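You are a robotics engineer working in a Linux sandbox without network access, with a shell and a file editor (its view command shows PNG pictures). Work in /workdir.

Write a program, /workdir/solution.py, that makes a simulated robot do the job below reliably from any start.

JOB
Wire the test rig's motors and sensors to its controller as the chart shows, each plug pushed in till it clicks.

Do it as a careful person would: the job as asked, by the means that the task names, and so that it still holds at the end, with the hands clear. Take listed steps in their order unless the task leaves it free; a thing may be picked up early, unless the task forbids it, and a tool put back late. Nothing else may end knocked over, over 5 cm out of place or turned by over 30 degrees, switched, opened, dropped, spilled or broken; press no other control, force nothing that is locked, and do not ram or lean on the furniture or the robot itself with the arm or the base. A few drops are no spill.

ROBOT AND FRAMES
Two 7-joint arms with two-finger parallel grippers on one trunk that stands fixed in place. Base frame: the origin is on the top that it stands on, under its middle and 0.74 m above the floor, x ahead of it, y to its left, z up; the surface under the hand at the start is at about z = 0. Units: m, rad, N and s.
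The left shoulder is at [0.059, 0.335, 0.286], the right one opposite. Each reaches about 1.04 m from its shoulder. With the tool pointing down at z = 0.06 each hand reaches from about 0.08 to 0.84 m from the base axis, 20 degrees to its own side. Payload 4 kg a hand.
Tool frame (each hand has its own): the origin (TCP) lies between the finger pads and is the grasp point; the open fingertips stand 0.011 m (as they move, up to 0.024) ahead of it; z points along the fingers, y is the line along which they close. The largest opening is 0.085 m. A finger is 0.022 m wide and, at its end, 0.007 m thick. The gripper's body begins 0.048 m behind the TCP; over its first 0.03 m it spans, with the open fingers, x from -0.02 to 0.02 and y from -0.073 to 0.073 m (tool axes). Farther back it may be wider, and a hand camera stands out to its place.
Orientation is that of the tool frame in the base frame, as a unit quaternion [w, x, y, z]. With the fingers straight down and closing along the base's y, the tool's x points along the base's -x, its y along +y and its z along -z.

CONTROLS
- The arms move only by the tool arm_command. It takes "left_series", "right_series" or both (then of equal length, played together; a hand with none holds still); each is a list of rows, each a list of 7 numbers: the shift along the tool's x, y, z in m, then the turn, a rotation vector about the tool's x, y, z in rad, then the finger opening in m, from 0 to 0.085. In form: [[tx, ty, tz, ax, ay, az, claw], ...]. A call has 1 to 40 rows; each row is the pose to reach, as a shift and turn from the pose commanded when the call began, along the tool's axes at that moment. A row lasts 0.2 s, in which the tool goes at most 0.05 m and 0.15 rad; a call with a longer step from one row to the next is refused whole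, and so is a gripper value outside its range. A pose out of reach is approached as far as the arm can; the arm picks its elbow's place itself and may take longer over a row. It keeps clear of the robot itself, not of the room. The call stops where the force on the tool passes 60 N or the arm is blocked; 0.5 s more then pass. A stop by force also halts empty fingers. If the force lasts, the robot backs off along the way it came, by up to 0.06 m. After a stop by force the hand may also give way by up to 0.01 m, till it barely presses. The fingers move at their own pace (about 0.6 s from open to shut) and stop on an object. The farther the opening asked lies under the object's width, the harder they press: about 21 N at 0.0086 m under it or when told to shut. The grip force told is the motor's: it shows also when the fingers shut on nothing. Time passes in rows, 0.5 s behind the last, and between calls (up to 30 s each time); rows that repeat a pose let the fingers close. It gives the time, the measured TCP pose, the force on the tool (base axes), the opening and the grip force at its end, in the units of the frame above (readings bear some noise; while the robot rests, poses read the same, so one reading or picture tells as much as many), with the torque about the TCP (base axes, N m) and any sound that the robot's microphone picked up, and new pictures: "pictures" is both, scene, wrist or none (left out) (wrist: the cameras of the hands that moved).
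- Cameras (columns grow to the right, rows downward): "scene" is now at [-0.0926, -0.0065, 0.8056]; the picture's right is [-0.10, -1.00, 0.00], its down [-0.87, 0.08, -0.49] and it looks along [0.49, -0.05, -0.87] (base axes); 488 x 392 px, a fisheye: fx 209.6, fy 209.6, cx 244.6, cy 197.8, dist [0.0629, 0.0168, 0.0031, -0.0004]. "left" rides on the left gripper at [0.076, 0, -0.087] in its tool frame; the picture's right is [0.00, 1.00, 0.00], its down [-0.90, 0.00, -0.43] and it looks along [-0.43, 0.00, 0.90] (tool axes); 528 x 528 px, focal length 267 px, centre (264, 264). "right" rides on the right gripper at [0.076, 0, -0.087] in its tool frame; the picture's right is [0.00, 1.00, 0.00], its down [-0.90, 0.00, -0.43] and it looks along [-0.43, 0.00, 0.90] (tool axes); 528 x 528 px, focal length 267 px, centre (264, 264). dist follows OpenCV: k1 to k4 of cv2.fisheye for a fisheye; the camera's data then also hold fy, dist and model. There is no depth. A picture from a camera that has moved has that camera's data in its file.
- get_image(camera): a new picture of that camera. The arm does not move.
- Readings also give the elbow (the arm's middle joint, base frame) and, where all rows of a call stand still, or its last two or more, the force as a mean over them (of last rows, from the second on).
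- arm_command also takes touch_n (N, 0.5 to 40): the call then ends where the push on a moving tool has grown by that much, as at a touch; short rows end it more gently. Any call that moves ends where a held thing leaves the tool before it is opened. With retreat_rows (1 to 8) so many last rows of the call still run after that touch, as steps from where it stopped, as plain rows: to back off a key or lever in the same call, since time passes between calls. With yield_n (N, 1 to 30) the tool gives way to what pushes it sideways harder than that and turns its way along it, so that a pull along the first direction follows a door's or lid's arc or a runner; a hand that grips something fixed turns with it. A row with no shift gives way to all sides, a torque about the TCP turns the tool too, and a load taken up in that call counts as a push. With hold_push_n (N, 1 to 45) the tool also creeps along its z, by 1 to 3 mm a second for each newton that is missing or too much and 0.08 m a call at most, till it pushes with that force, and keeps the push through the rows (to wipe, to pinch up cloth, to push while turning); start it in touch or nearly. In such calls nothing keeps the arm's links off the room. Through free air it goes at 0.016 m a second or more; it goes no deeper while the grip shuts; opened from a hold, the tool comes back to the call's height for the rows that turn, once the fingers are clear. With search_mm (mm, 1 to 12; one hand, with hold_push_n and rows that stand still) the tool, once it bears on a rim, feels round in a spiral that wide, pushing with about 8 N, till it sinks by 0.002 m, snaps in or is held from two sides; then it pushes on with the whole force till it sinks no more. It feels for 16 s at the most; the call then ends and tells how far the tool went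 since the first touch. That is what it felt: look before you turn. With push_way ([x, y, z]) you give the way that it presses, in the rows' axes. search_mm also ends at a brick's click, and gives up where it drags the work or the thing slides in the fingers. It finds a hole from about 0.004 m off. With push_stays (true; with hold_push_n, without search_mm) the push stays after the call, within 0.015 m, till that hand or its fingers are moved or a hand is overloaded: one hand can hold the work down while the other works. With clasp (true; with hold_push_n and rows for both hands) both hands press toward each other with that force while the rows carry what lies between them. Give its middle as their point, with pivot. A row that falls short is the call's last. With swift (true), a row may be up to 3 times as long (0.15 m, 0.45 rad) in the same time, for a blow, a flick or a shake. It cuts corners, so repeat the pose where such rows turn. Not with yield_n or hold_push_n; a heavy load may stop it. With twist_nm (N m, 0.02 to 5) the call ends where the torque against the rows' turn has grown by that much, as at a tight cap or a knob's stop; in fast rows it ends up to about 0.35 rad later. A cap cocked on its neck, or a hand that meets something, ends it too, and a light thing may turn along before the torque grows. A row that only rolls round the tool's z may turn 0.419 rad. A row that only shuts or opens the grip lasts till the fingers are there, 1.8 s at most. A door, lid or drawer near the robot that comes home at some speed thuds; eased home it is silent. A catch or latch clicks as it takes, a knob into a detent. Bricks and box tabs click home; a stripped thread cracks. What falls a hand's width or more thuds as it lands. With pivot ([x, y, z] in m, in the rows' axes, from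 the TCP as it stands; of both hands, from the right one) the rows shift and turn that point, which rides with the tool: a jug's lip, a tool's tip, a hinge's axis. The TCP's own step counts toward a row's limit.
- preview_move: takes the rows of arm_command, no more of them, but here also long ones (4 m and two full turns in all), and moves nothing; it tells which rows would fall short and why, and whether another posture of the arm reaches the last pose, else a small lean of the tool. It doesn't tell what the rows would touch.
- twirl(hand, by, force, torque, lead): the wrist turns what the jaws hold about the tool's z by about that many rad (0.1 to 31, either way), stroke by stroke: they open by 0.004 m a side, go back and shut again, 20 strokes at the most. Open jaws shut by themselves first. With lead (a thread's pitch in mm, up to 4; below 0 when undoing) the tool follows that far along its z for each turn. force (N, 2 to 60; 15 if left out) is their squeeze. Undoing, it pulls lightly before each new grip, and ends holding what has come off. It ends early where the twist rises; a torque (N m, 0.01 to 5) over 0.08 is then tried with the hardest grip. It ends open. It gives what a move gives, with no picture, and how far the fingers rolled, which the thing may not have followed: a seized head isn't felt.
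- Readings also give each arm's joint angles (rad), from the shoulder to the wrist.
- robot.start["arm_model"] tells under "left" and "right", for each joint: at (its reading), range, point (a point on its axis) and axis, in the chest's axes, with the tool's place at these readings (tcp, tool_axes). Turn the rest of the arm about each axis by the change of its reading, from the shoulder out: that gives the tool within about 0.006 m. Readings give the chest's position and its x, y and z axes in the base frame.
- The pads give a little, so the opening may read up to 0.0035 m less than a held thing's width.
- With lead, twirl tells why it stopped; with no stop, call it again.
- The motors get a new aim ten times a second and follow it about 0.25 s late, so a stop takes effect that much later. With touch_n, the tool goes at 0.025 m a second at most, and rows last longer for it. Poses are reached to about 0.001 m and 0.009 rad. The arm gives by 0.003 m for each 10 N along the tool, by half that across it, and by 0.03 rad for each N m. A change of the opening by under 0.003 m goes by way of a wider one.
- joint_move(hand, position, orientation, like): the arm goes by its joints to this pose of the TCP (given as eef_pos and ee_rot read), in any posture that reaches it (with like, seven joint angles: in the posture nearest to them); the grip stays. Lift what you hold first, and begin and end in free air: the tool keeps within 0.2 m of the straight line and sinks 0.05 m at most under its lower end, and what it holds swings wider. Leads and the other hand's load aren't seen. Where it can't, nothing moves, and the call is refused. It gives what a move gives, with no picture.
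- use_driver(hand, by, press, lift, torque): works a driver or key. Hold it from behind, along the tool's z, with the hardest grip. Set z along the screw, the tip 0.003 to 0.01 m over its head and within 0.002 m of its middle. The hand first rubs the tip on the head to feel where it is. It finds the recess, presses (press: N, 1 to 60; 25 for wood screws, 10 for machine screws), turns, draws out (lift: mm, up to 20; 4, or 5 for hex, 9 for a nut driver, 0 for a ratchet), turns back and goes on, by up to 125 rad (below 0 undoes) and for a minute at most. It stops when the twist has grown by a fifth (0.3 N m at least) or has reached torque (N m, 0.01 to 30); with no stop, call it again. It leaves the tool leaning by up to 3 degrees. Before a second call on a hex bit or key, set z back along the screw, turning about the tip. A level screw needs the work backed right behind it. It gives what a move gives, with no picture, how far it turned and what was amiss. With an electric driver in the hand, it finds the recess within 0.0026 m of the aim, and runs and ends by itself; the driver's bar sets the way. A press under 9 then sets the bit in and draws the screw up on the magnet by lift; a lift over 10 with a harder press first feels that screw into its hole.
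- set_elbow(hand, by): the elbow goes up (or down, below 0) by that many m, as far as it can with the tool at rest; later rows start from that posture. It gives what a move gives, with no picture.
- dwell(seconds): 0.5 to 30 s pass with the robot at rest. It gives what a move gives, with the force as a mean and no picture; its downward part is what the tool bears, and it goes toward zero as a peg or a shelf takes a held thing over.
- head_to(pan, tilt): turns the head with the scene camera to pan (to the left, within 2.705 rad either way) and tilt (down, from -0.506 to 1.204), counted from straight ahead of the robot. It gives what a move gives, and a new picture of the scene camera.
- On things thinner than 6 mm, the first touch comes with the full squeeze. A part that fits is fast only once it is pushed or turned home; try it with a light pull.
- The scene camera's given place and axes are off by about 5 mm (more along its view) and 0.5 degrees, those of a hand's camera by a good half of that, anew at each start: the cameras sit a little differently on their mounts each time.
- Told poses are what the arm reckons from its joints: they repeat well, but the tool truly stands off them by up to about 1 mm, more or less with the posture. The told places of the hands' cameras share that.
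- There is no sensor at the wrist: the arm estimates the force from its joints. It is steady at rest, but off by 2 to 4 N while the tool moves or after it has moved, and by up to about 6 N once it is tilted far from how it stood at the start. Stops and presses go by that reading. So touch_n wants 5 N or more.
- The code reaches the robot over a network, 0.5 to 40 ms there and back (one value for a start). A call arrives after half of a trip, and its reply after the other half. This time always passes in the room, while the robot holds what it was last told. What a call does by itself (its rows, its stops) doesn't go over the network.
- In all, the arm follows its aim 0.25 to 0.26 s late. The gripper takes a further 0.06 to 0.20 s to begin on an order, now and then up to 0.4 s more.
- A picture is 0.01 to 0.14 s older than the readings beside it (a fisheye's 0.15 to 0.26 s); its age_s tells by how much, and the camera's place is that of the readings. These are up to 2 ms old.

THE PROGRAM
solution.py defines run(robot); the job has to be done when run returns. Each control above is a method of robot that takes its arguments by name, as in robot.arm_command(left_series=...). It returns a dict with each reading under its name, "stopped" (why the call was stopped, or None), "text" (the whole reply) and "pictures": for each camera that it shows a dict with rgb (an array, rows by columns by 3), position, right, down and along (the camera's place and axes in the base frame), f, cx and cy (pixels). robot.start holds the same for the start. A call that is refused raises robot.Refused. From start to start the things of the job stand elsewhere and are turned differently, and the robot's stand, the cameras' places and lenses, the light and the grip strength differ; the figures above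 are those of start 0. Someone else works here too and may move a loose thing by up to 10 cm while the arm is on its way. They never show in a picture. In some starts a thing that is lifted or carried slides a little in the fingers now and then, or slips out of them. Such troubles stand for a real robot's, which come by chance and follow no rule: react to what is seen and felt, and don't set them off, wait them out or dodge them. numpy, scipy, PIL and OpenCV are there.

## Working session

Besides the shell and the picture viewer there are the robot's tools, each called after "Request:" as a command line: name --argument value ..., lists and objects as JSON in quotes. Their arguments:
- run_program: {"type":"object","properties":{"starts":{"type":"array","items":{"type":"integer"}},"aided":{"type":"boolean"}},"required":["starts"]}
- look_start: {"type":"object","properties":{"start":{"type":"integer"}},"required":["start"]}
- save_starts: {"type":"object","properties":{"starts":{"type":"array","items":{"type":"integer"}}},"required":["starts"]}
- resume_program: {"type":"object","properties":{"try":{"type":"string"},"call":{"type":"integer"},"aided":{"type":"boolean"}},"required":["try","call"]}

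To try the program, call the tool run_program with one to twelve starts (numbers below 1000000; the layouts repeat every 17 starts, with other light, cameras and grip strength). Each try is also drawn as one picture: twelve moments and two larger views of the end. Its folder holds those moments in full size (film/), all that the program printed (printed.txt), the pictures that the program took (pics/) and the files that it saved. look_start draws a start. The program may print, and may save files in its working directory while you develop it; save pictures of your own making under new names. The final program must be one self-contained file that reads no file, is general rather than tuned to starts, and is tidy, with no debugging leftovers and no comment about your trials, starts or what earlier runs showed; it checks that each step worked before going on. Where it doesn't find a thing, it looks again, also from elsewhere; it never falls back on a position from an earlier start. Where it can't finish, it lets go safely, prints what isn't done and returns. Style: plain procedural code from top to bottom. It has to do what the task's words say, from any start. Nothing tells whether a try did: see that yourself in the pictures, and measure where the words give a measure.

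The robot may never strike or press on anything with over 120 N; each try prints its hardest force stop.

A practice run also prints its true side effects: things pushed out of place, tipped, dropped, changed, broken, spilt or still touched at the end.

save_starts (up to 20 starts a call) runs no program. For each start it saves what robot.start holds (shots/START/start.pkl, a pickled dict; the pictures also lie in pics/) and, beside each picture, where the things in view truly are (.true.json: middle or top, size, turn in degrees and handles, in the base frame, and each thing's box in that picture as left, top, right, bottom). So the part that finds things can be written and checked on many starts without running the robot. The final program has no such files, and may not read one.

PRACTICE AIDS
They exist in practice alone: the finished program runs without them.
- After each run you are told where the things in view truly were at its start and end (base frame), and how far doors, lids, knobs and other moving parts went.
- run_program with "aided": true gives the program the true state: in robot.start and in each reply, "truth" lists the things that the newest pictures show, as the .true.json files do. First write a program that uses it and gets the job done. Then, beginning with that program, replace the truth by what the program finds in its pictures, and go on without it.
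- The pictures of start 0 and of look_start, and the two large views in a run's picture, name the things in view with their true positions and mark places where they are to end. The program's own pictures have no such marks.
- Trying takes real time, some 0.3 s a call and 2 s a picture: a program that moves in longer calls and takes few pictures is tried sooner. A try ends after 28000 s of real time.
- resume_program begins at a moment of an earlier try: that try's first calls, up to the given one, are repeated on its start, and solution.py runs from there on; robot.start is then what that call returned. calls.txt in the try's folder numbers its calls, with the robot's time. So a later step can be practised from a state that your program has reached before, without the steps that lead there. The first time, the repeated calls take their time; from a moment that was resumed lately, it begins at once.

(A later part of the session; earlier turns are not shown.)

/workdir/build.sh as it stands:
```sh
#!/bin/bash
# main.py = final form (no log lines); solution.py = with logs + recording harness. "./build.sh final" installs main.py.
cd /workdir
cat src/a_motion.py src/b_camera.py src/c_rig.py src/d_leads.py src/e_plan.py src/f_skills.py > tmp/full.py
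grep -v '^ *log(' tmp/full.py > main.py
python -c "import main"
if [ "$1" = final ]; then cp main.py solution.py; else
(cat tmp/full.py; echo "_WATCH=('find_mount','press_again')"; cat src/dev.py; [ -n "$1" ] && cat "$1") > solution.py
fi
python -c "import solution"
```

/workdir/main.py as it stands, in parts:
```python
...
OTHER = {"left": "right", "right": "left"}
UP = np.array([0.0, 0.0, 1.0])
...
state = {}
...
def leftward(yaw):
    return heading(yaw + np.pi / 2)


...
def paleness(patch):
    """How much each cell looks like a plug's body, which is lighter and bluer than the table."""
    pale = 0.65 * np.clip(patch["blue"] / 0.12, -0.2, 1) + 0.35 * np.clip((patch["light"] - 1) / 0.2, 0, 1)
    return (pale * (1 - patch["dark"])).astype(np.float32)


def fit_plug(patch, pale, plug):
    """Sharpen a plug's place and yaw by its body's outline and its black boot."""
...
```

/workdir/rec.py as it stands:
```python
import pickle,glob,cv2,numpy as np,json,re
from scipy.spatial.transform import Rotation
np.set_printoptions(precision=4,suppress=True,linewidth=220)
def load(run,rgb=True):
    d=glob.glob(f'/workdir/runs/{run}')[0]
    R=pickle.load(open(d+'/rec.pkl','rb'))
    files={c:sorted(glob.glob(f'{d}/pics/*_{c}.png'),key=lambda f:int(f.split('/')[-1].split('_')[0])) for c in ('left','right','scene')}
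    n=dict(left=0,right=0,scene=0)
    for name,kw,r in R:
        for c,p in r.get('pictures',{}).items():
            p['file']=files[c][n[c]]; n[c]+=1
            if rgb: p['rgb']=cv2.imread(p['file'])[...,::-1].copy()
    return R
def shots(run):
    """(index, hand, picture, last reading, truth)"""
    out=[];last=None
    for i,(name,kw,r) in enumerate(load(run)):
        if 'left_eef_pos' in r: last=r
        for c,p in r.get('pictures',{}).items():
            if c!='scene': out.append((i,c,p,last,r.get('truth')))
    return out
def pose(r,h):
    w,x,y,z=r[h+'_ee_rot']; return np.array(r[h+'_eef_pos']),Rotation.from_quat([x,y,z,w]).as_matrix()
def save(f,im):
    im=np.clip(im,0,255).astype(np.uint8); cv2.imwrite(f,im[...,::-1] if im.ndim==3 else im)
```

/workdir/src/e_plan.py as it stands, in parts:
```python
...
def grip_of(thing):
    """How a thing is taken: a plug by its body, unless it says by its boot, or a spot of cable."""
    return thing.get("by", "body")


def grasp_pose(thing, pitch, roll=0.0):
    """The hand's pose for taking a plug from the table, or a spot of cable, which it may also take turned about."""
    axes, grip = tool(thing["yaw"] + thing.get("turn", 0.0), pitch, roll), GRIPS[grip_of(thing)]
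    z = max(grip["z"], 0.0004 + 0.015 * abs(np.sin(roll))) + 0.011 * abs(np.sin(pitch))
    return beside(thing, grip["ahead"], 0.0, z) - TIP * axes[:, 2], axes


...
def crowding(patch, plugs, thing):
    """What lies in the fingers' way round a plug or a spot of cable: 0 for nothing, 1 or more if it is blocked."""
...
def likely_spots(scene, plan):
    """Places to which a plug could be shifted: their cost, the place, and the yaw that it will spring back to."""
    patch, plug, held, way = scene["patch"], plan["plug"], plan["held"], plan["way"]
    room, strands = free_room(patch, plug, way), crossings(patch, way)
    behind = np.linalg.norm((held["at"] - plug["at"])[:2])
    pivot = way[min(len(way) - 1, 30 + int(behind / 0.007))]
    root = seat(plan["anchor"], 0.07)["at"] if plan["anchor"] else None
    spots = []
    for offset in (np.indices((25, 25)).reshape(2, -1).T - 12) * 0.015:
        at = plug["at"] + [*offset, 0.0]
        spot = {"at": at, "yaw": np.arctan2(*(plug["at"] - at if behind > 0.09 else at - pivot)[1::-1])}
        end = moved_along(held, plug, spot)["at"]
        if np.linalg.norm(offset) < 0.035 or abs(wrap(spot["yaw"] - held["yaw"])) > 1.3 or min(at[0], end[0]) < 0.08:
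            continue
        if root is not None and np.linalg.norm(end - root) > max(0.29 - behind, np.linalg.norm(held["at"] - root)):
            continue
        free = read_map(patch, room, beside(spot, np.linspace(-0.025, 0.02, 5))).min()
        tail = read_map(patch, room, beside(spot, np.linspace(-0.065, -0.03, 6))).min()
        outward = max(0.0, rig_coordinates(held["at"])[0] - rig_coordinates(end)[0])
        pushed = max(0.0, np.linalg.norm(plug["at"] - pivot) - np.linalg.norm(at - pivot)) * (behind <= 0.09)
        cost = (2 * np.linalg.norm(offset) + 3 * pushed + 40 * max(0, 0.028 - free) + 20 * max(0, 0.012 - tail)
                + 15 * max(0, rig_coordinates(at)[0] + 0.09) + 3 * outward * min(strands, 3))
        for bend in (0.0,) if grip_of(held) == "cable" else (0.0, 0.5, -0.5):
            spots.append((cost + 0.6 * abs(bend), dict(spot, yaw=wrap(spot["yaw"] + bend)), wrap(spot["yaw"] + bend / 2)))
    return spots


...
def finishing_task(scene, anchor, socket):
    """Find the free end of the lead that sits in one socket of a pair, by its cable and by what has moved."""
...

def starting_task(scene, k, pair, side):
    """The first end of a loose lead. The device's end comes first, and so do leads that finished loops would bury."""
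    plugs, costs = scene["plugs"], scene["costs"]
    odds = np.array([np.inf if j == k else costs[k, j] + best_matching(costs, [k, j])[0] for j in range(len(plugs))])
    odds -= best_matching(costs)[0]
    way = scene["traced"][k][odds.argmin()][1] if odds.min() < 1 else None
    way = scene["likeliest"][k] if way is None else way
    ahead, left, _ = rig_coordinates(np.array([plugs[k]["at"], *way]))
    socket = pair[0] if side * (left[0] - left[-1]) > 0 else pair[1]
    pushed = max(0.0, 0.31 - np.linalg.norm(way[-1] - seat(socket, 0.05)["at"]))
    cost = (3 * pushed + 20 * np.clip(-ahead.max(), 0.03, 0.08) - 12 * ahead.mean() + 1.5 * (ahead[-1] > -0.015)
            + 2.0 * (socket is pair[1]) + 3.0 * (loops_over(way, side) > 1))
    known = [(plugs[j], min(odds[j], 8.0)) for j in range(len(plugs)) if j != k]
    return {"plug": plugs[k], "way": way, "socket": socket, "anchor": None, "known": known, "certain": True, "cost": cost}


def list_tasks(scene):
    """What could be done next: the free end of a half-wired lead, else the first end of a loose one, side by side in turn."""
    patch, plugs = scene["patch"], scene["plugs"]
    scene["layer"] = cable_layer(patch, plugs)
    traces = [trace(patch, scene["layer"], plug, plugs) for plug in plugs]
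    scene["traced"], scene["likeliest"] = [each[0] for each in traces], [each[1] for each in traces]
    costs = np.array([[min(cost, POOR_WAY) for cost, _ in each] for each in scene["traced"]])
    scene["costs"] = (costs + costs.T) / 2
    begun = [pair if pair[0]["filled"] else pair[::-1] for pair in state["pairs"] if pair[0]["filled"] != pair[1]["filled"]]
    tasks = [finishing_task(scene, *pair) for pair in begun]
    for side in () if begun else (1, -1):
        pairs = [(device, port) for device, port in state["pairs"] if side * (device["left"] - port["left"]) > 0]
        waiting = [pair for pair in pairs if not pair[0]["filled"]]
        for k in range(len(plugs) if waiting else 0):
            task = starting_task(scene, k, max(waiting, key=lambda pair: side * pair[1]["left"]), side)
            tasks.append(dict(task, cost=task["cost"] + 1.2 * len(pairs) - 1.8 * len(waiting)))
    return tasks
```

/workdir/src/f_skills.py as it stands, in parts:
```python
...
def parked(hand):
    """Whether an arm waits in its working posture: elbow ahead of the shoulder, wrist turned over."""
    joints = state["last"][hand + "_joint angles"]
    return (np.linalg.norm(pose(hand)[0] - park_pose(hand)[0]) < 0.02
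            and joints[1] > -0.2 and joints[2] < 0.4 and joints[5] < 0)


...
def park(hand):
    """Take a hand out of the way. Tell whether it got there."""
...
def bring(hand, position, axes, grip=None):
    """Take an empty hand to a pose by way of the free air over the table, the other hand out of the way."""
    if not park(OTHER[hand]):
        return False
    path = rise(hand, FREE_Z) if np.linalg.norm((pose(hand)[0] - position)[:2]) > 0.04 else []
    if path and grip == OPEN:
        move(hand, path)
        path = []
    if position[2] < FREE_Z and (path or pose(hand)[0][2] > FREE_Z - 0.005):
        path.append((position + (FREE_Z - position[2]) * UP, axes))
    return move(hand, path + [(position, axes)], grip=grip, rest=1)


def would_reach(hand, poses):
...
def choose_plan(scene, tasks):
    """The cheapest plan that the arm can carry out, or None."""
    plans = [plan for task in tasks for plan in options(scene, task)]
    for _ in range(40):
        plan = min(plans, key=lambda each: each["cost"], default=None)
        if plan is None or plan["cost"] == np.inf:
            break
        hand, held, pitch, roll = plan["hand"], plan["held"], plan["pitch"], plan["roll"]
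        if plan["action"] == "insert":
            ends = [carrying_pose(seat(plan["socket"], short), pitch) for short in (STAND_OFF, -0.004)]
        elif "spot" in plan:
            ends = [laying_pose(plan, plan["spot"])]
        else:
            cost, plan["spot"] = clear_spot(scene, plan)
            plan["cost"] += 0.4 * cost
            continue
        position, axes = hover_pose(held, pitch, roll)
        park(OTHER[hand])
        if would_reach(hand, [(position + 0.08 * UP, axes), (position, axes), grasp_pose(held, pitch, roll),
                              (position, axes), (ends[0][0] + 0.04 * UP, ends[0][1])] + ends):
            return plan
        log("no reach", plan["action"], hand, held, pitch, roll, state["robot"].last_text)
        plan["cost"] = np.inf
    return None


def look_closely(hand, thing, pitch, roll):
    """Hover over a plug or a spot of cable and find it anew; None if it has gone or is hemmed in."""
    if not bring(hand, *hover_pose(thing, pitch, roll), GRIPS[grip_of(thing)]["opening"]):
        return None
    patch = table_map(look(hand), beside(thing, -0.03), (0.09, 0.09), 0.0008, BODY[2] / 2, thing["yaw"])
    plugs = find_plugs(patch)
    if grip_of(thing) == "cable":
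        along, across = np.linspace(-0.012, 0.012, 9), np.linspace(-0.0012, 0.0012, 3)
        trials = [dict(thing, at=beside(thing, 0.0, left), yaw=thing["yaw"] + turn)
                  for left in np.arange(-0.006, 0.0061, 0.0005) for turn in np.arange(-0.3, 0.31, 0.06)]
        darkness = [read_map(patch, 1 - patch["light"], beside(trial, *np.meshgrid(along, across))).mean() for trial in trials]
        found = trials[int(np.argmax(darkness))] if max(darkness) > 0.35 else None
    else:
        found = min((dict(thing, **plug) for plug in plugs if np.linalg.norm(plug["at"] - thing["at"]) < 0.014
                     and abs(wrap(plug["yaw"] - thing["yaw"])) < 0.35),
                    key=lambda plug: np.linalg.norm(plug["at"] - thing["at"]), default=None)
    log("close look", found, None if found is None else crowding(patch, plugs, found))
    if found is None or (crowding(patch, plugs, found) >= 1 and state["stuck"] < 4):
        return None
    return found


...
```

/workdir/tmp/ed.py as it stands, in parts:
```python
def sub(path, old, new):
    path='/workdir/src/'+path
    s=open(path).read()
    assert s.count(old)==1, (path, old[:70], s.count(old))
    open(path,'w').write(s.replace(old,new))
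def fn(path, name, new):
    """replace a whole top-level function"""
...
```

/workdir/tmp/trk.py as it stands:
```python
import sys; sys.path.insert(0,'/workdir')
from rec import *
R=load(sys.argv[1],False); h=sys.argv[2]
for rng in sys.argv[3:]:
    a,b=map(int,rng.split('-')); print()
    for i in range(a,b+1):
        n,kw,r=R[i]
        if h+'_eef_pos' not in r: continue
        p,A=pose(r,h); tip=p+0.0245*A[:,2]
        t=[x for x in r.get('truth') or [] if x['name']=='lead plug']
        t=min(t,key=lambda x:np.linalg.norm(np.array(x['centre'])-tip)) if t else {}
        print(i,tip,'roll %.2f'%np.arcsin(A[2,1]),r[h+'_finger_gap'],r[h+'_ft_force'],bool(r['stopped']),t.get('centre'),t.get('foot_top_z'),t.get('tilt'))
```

View /workdir/tmp/g2.png

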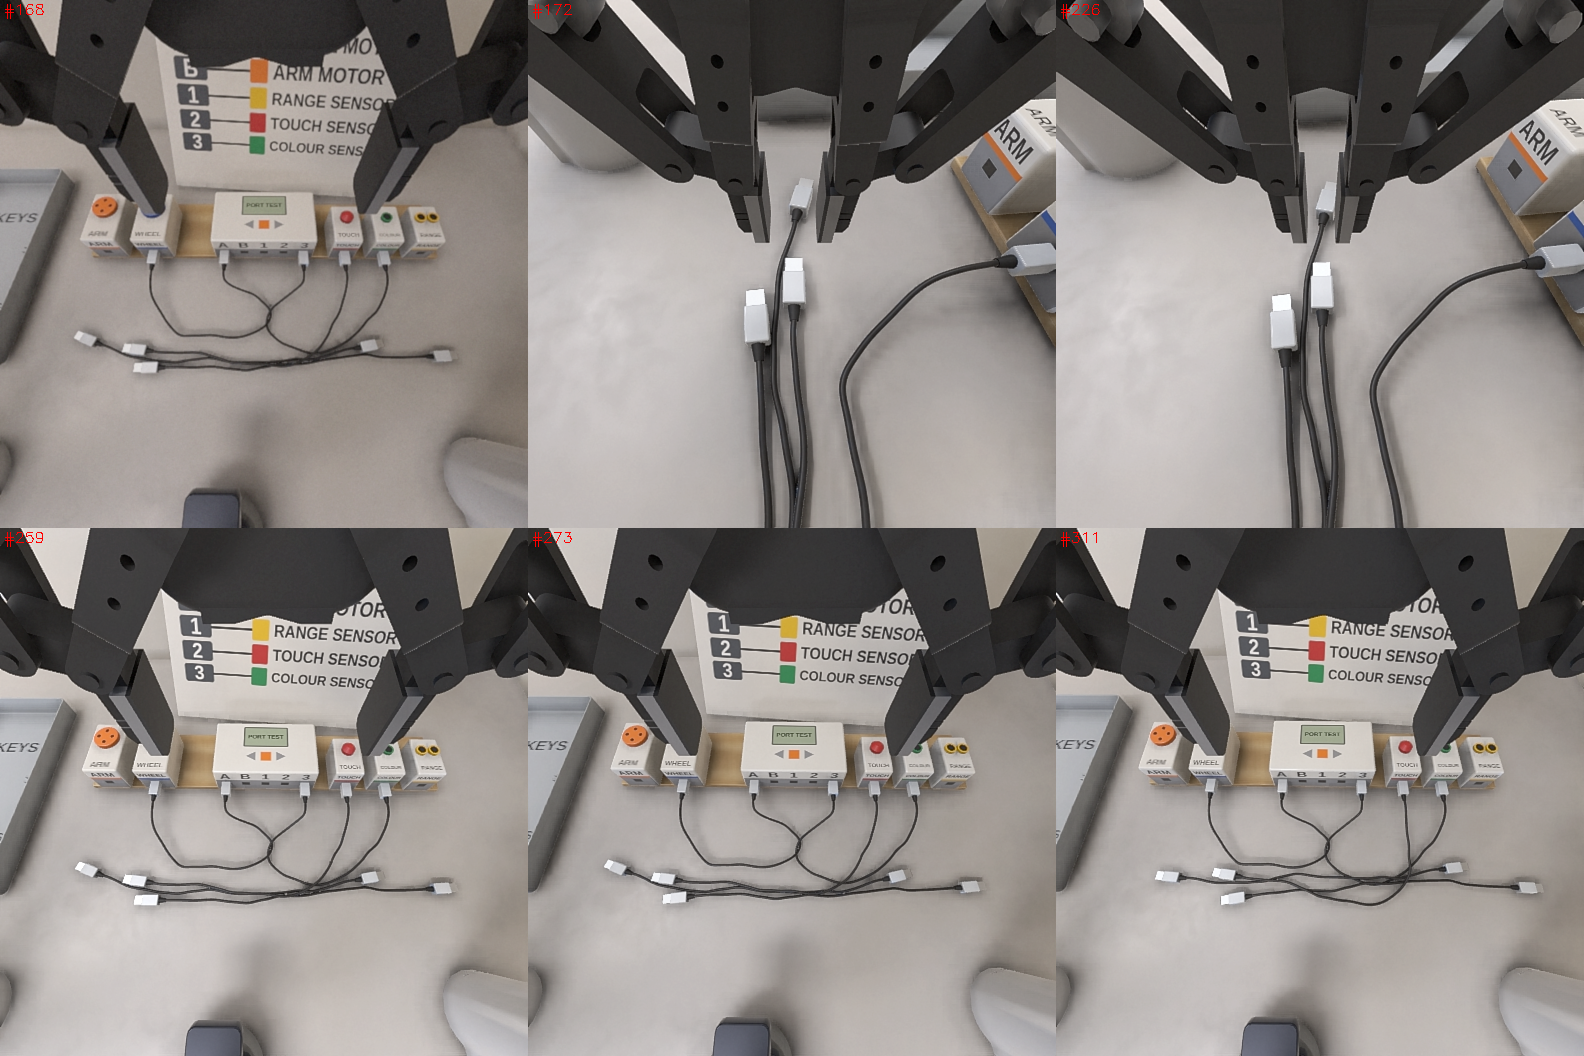

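View /workdir/tmp/g.png

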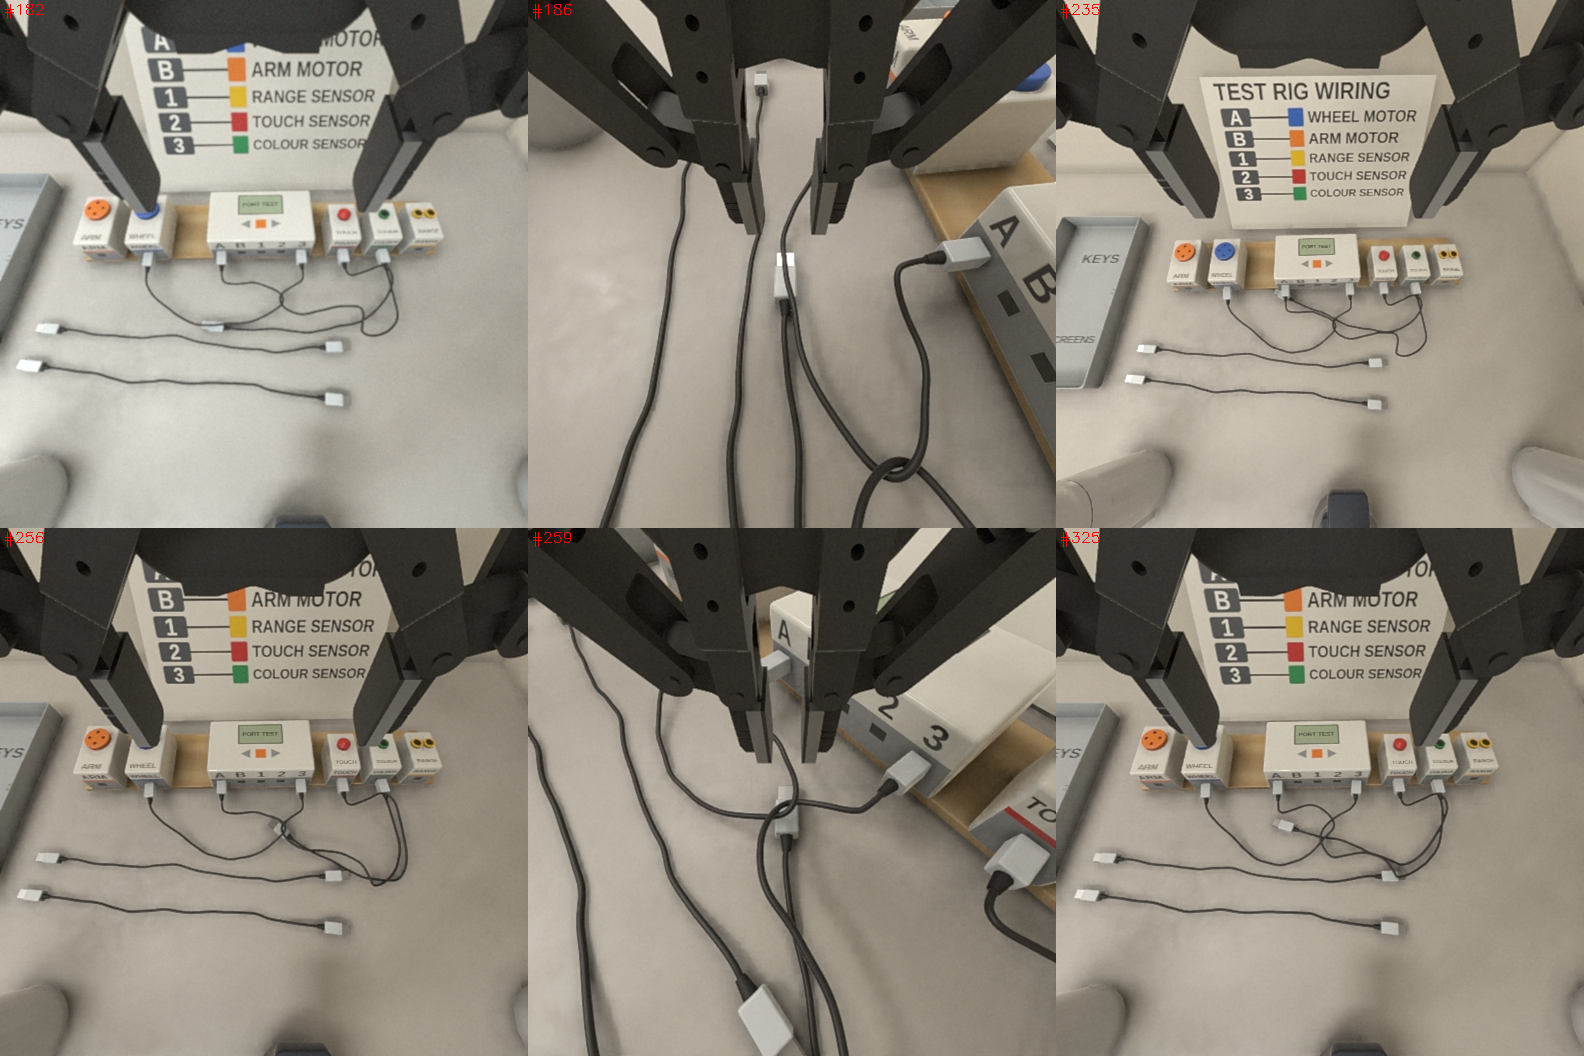

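```bash
cd /workdir && python tmp/trk.py 025_start127 right 225-231 247-253 | cut -c1-130; cd tmp; for a in "019_start46" "023_start95" "021_start78" "019_start44"; do grep -B3 "NO PLAN" ../runs/$a/log.txt | grep -v "no reach" | cut -c1-110 | head -8; done
```

```text
225 [0.2218 0.1522 0.0685] roll 0.00 0.0137 [1.7, -0.9, 2.4] False [0.222, 0.145, 0.007] [0.0, 0.013] 90
227 [0.2188 0.1173 0.0227] roll 0.00 0.0137 [1.0, -0.7, 2.1] False [0.194, 0.123, 0.007] [0.0, 0.013] 90
228 [0.2185 0.1185 0.007 ] roll 0.00 0.0137 [0.3, -2.3, 7.3] False [0.194, 0.123, 0.007] [0.0, 0.013] 90
229 [0.2193 0.1186 0.0082] roll -0.00 0.0 [0.9, -2.2, 9.2] False [0.195, 0.123, 0.007] [0.0, 0.013] 90
230 [0.2191 0.1186 0.0084] roll -0.00 0.014 [-0.1, -0.1, 1.3] False [0.194, 0.123, 0.007] [0.0, 0.013] 90
231 [0.2182 0.1179 0.0248] roll -0.01 0.014 [1.2, -1.2, 1.6] False [0.194, 0.123, 0.007] [0.0, 0.013] 90

247 [0.2224 0.1519 0.0682] roll 0.00 0.0137 [1.2, -2.0, 2.8] False [0.221, 0.145, 0.007] [0.0, 0.013] 90
249 [0.2193 0.1178 0.0221] roll -0.00 0.0137 [0.9, -1.7, 3.4] False [0.194, 0.123, 0.007] [0.0, 0.013] 90
250 [0.219  0.1189 0.0221] roll 0.01 0.0137 [1.0, -1.3, 2.6] False [0.194, 0.123, 0.007] [0.0, 0.013] 90
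251 [0.2189 0.1189 0.0071] roll -0.01 0.0137 [1.0, -1.3, 6.9] False [0.193, 0.123, 0.007] [0.0, 0.013] 90
252 [0.2192 0.1193 0.0084] roll -0.01 0.0 [1.1, -2.6, 9.3] False [0.195, 0.123, 0.007] [0.0, 0.013] 90
253 [0.2191 0.1194 0.0086] roll -0.01 0.014 [0.7, -1.3, 1.2] False [0.193, 0.123, 0.007] [0.0, 0.013] 90
#63 arm_command stopped=None | left hand out of reach, approached as far as the arm can: row 1 (row 1: joint 1
#64 arm_command stopped=None | left hand out of reach, approached as far as the arm can: row 1 (row 1: joint 1
#65 arm_command stopped=None | right hand out of reach, approached as far as the arm can: row 1 (row 1: the ar
#65 t129 NO PLAN
--
#77 arm_command stopped=None | left hand out of reach, approached as far as the arm can: row 1 (row 1: joint 1
#78 arm_command stopped=None | left hand out of reach, approached as far as the arm can: row 1 (row 1: joint 1
#79 arm_command stopped=None | right hand out of reach, approached as far as the arm can: row 1 (row 1: the ar
#57 t122 board [-3.8865 -1.2309] 2.5903
#57 t122 survey 9 of 9
#57 t122 totals [26.5346 26.5346] 0.8550 0.0000
#57 t122 NO PLAN
--
#88 t186 board [-3.3922 -0.8102] 1.2867
#88 t186 survey 9 of 9
#88 t186 totals [26.5696 26.5696] 0.9214 -0.0000
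#66 t138 board [4.2863 1.5466] 1.6391
#66 t138 survey 9 of 9
#66 t138 totals [26.3262 26.3262] 0.9771 0.0000
#66 t138 NO PLAN
#62 t129 board [-3.049   1.6338] -0.5340
#62 t129 survey 9 of 9
#62 t129 totals [28.8225 28.8225] 0.8455 -0.0000
#62 t129 NO PLAN
```

```bash
cd /workdir/tmp && cat > e36.py <<'E'
from ed import *
sub('e_plan.py','''def starting_task(scene, k, pair, side):''','''def clearing_tasks(scene, task):
    """Shift aside the plugs that hem in a task's plug."""
    alone = crowding(scene["patch"], [], task["plug"])
    return [dict(task, plug=other, way=way, certain=False, cost=0.5) for other, way in zip(scene["plugs"], scene["likeliest"])
            if crowding(scene["patch"], [other], task["plug"]) > alone]


def starting_task(scene, k, pair, side):''')
sub('e_plan.py','''    tasks = [finishing_task(scene, *pair) for pair in begun]
''','''    tasks = [finishing_task(scene, *pair) for pair in begun]
    tasks += [each for task in tasks if task["certain"] for each in clearing_tasks(scene, task)]
''')
sub('f_skills.py','''    for _ in range(40):
        plan = min(plans''','''    for _ in range(100):
        plan = min(plans''')
sub('f_skills.py','''        park(OTHER[hand])
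        if would_reach(hand, [(position + 0.08 * UP, axes), (position, axes), grasp_pose(held, pitch, roll),
                              (position, axes), (ends[0][0] + 0.04 * UP, ends[0][1])] + ends):
            return plan
''','''        poses = [(position + 0.08 * UP, axes), (position, axes), grasp_pose(held, pitch, roll), (position, axes),
                 (ends[0][0] + 0.04 * UP, ends[0][1])] + ends
        park(OTHER[hand])
        if would_reach(hand, poses) or not parked(hand) and park(hand) and would_reach(hand, poses):
            return plan
''')
sub('f_skills.py','''    """The cheapest plan that the arm can carry out, or None."""''','''    """The cheapest plan that the arm can carry out, as it stands or from its working posture; or None."""''')
sub('f_skills.py','''key=lambda plug: np.linalg.norm(plug["at"] - thing["at"]), default=None)
''','''key=lambda plug: np.linalg.norm(plug["at"] - thing["at"]), default=None)
        if found is None and grip_of(thing) == "boot" and state["stuck"] >= 4:
            found = fit_plug(patch, paleness(patch), thing)
''')
E
python e36.py && cd .. && ./build.sh && cd tmp && python replay.py 025_start127 160 215 2>&1 | cut -c1-220 | grep -v "^  "; python replay.py 024_start112 40 50 | cut -c1-220;  python replay.py 023_start95 50 58 | cut -c1-220
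```

```text
168 shift right {at:[0.1948 0.1202 0.0065] yaw:1.5708 sure:0.9121 by:boot} 0.08 0.0 s -0.031 c 1.54 False {at:[0.2848 0.0752 0.0065] yaw:0.9951} t 3.7 0.4
175 shift right {at:[0.196  0.1217 0.0065] yaw:1.5858 sure:0.8875 by:boot} 0.08 0.0 s -0.031 c 1.49 False {at:[0.166  0.0917 0.0065] yaw:1.7799} t 4.3 0.3
181 shift right {at:[0.196  0.1217 0.0065] yaw:1.5858 sure:0.6548 by:boot} 0.08 0.0 s -0.031 c 1.48 False {at:[0.166  0.0917 0.0065] yaw:1.7773} t 4.2 0.3
187 shift right {at:[0.196  0.122  0.0065] yaw:1.5858 sure:0.7271 by:boot} 0.08 0.0 s -0.031 c 1.47 False {at:[0.166  0.092  0.0065] yaw:1.7774} t 4.3 0.7
193 shift right {at:[0.1963 0.1208 0.0065] yaw:1.5858 sure:0.8301 by:boot} 0.08 0.0 s -0.031 c 1.44 False {at:[0.1663 0.0908 0.0065] yaw:1.7795} t 5.0 0.5
212 shift right {at:[0.1945 0.1205 0.0065] yaw:1.5558 sure:0.8910 by:boot} 0.08 0.0 s -0.031 c 1.54 False {at:[0.1645 0.0905 0.0065] yaw:1.7833} t 4.0 0.3
    totals [14.4433 14.4785] 0.9086 0.0000
48 shift left {at:[ 0.266  -0.1262  0.002 ] yaw:0.9458 by:cable turn:3.1416} 0.0 0.0 s -0.065 c 2.10 True {at:[ 0.2566 -0.1091  0.0065] yaw:1.1071} t 6.6 1.2
    totals [26.3945 26.3945] 1.0167 0.0000
50 shift left {at:[ 0.2691 -0.1221  0.002 ] yaw:0.9467 by:cable turn:3.1416} 0.0 0.0 s -0.065 c 2.03 True {at:[ 0.256  -0.1241  0.0065] yaw:1.1442} t 7.8 0.9
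    totals [14.5619 14.5619] 0.8995 0.0000
50 shift left {at:[ 0.2671 -0.1101  0.002 ] yaw:1.0007 by:cable turn:3.1416} 0.0 0.0 s -0.067 c 1.99 True {at:[ 0.2562 -0.124   0.0065] yaw:1.1442} t 6.2 1.2
    totals [26.4811 26.4811] 0.9223 0.0000
57 shift left {at:[ 0.2665 -0.1095  0.002 ] yaw:0.9774 by:cable turn:3.1416} 0.0 0.0 s -0.067 c 1.99 True {at:[ 0.2556 -0.1255  0.0065] yaw:1.1442} t 8.2 1.1
```

```bash
cd /workdir/tmp && cat > e37.py <<'E'
from ed import *
fn('e_plan.py','clearing_tasks','''
def clearing_tasks(scene, task):
    """Shift aside the plugs that hem in a task's plug, each away from it."""
    wanted, tasks = task["plug"], []
    for other, way in zip(scene["plugs"], scene["likeliest"]):
        if crowding(scene["patch"], [other], wanted) > crowding(scene["patch"], [], wanted):
            aside = leftward(wanted["yaw"]) * np.sign((other["at"] - wanted["at"]) @ leftward(wanted["yaw"]))
            tasks.append(dict(task, plug=other, way=way, certain=False, cost=0.5, aside=aside))
    return tasks
''')
sub('e_plan.py','''+ 3 * outward * min(strands, 3))
''','''+ 3 * outward * min(strands, 3))
        if "aside" in plan:
            cost += 30 * max(0, 0.03 - offset @ plan["aside"][:2])
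''')
E
python e37.py && cd .. && ./build.sh && cd tmp && python replay.py 025_start127 160 178 2>&1 | cut -c1-220 | grep -v "^  "; cd ..
```

```text
168 shift right {at:[0.1948 0.1202 0.0065] yaw:1.5708 sure:0.9121 by:boot} 0.08 0.0 s -0.031 c 1.57 False {at:[0.1498 0.0902 0.0065] yaw:1.9070} t 6.8 0.8
175 shift right {at:[0.196  0.1217 0.0065] yaw:1.5858 sure:0.8875 by:boot} 0.08 0.0 s -0.031 c 1.50 False {at:[0.151  0.0917 0.0065] yaw:1.8757} t 6.4 0.8
```

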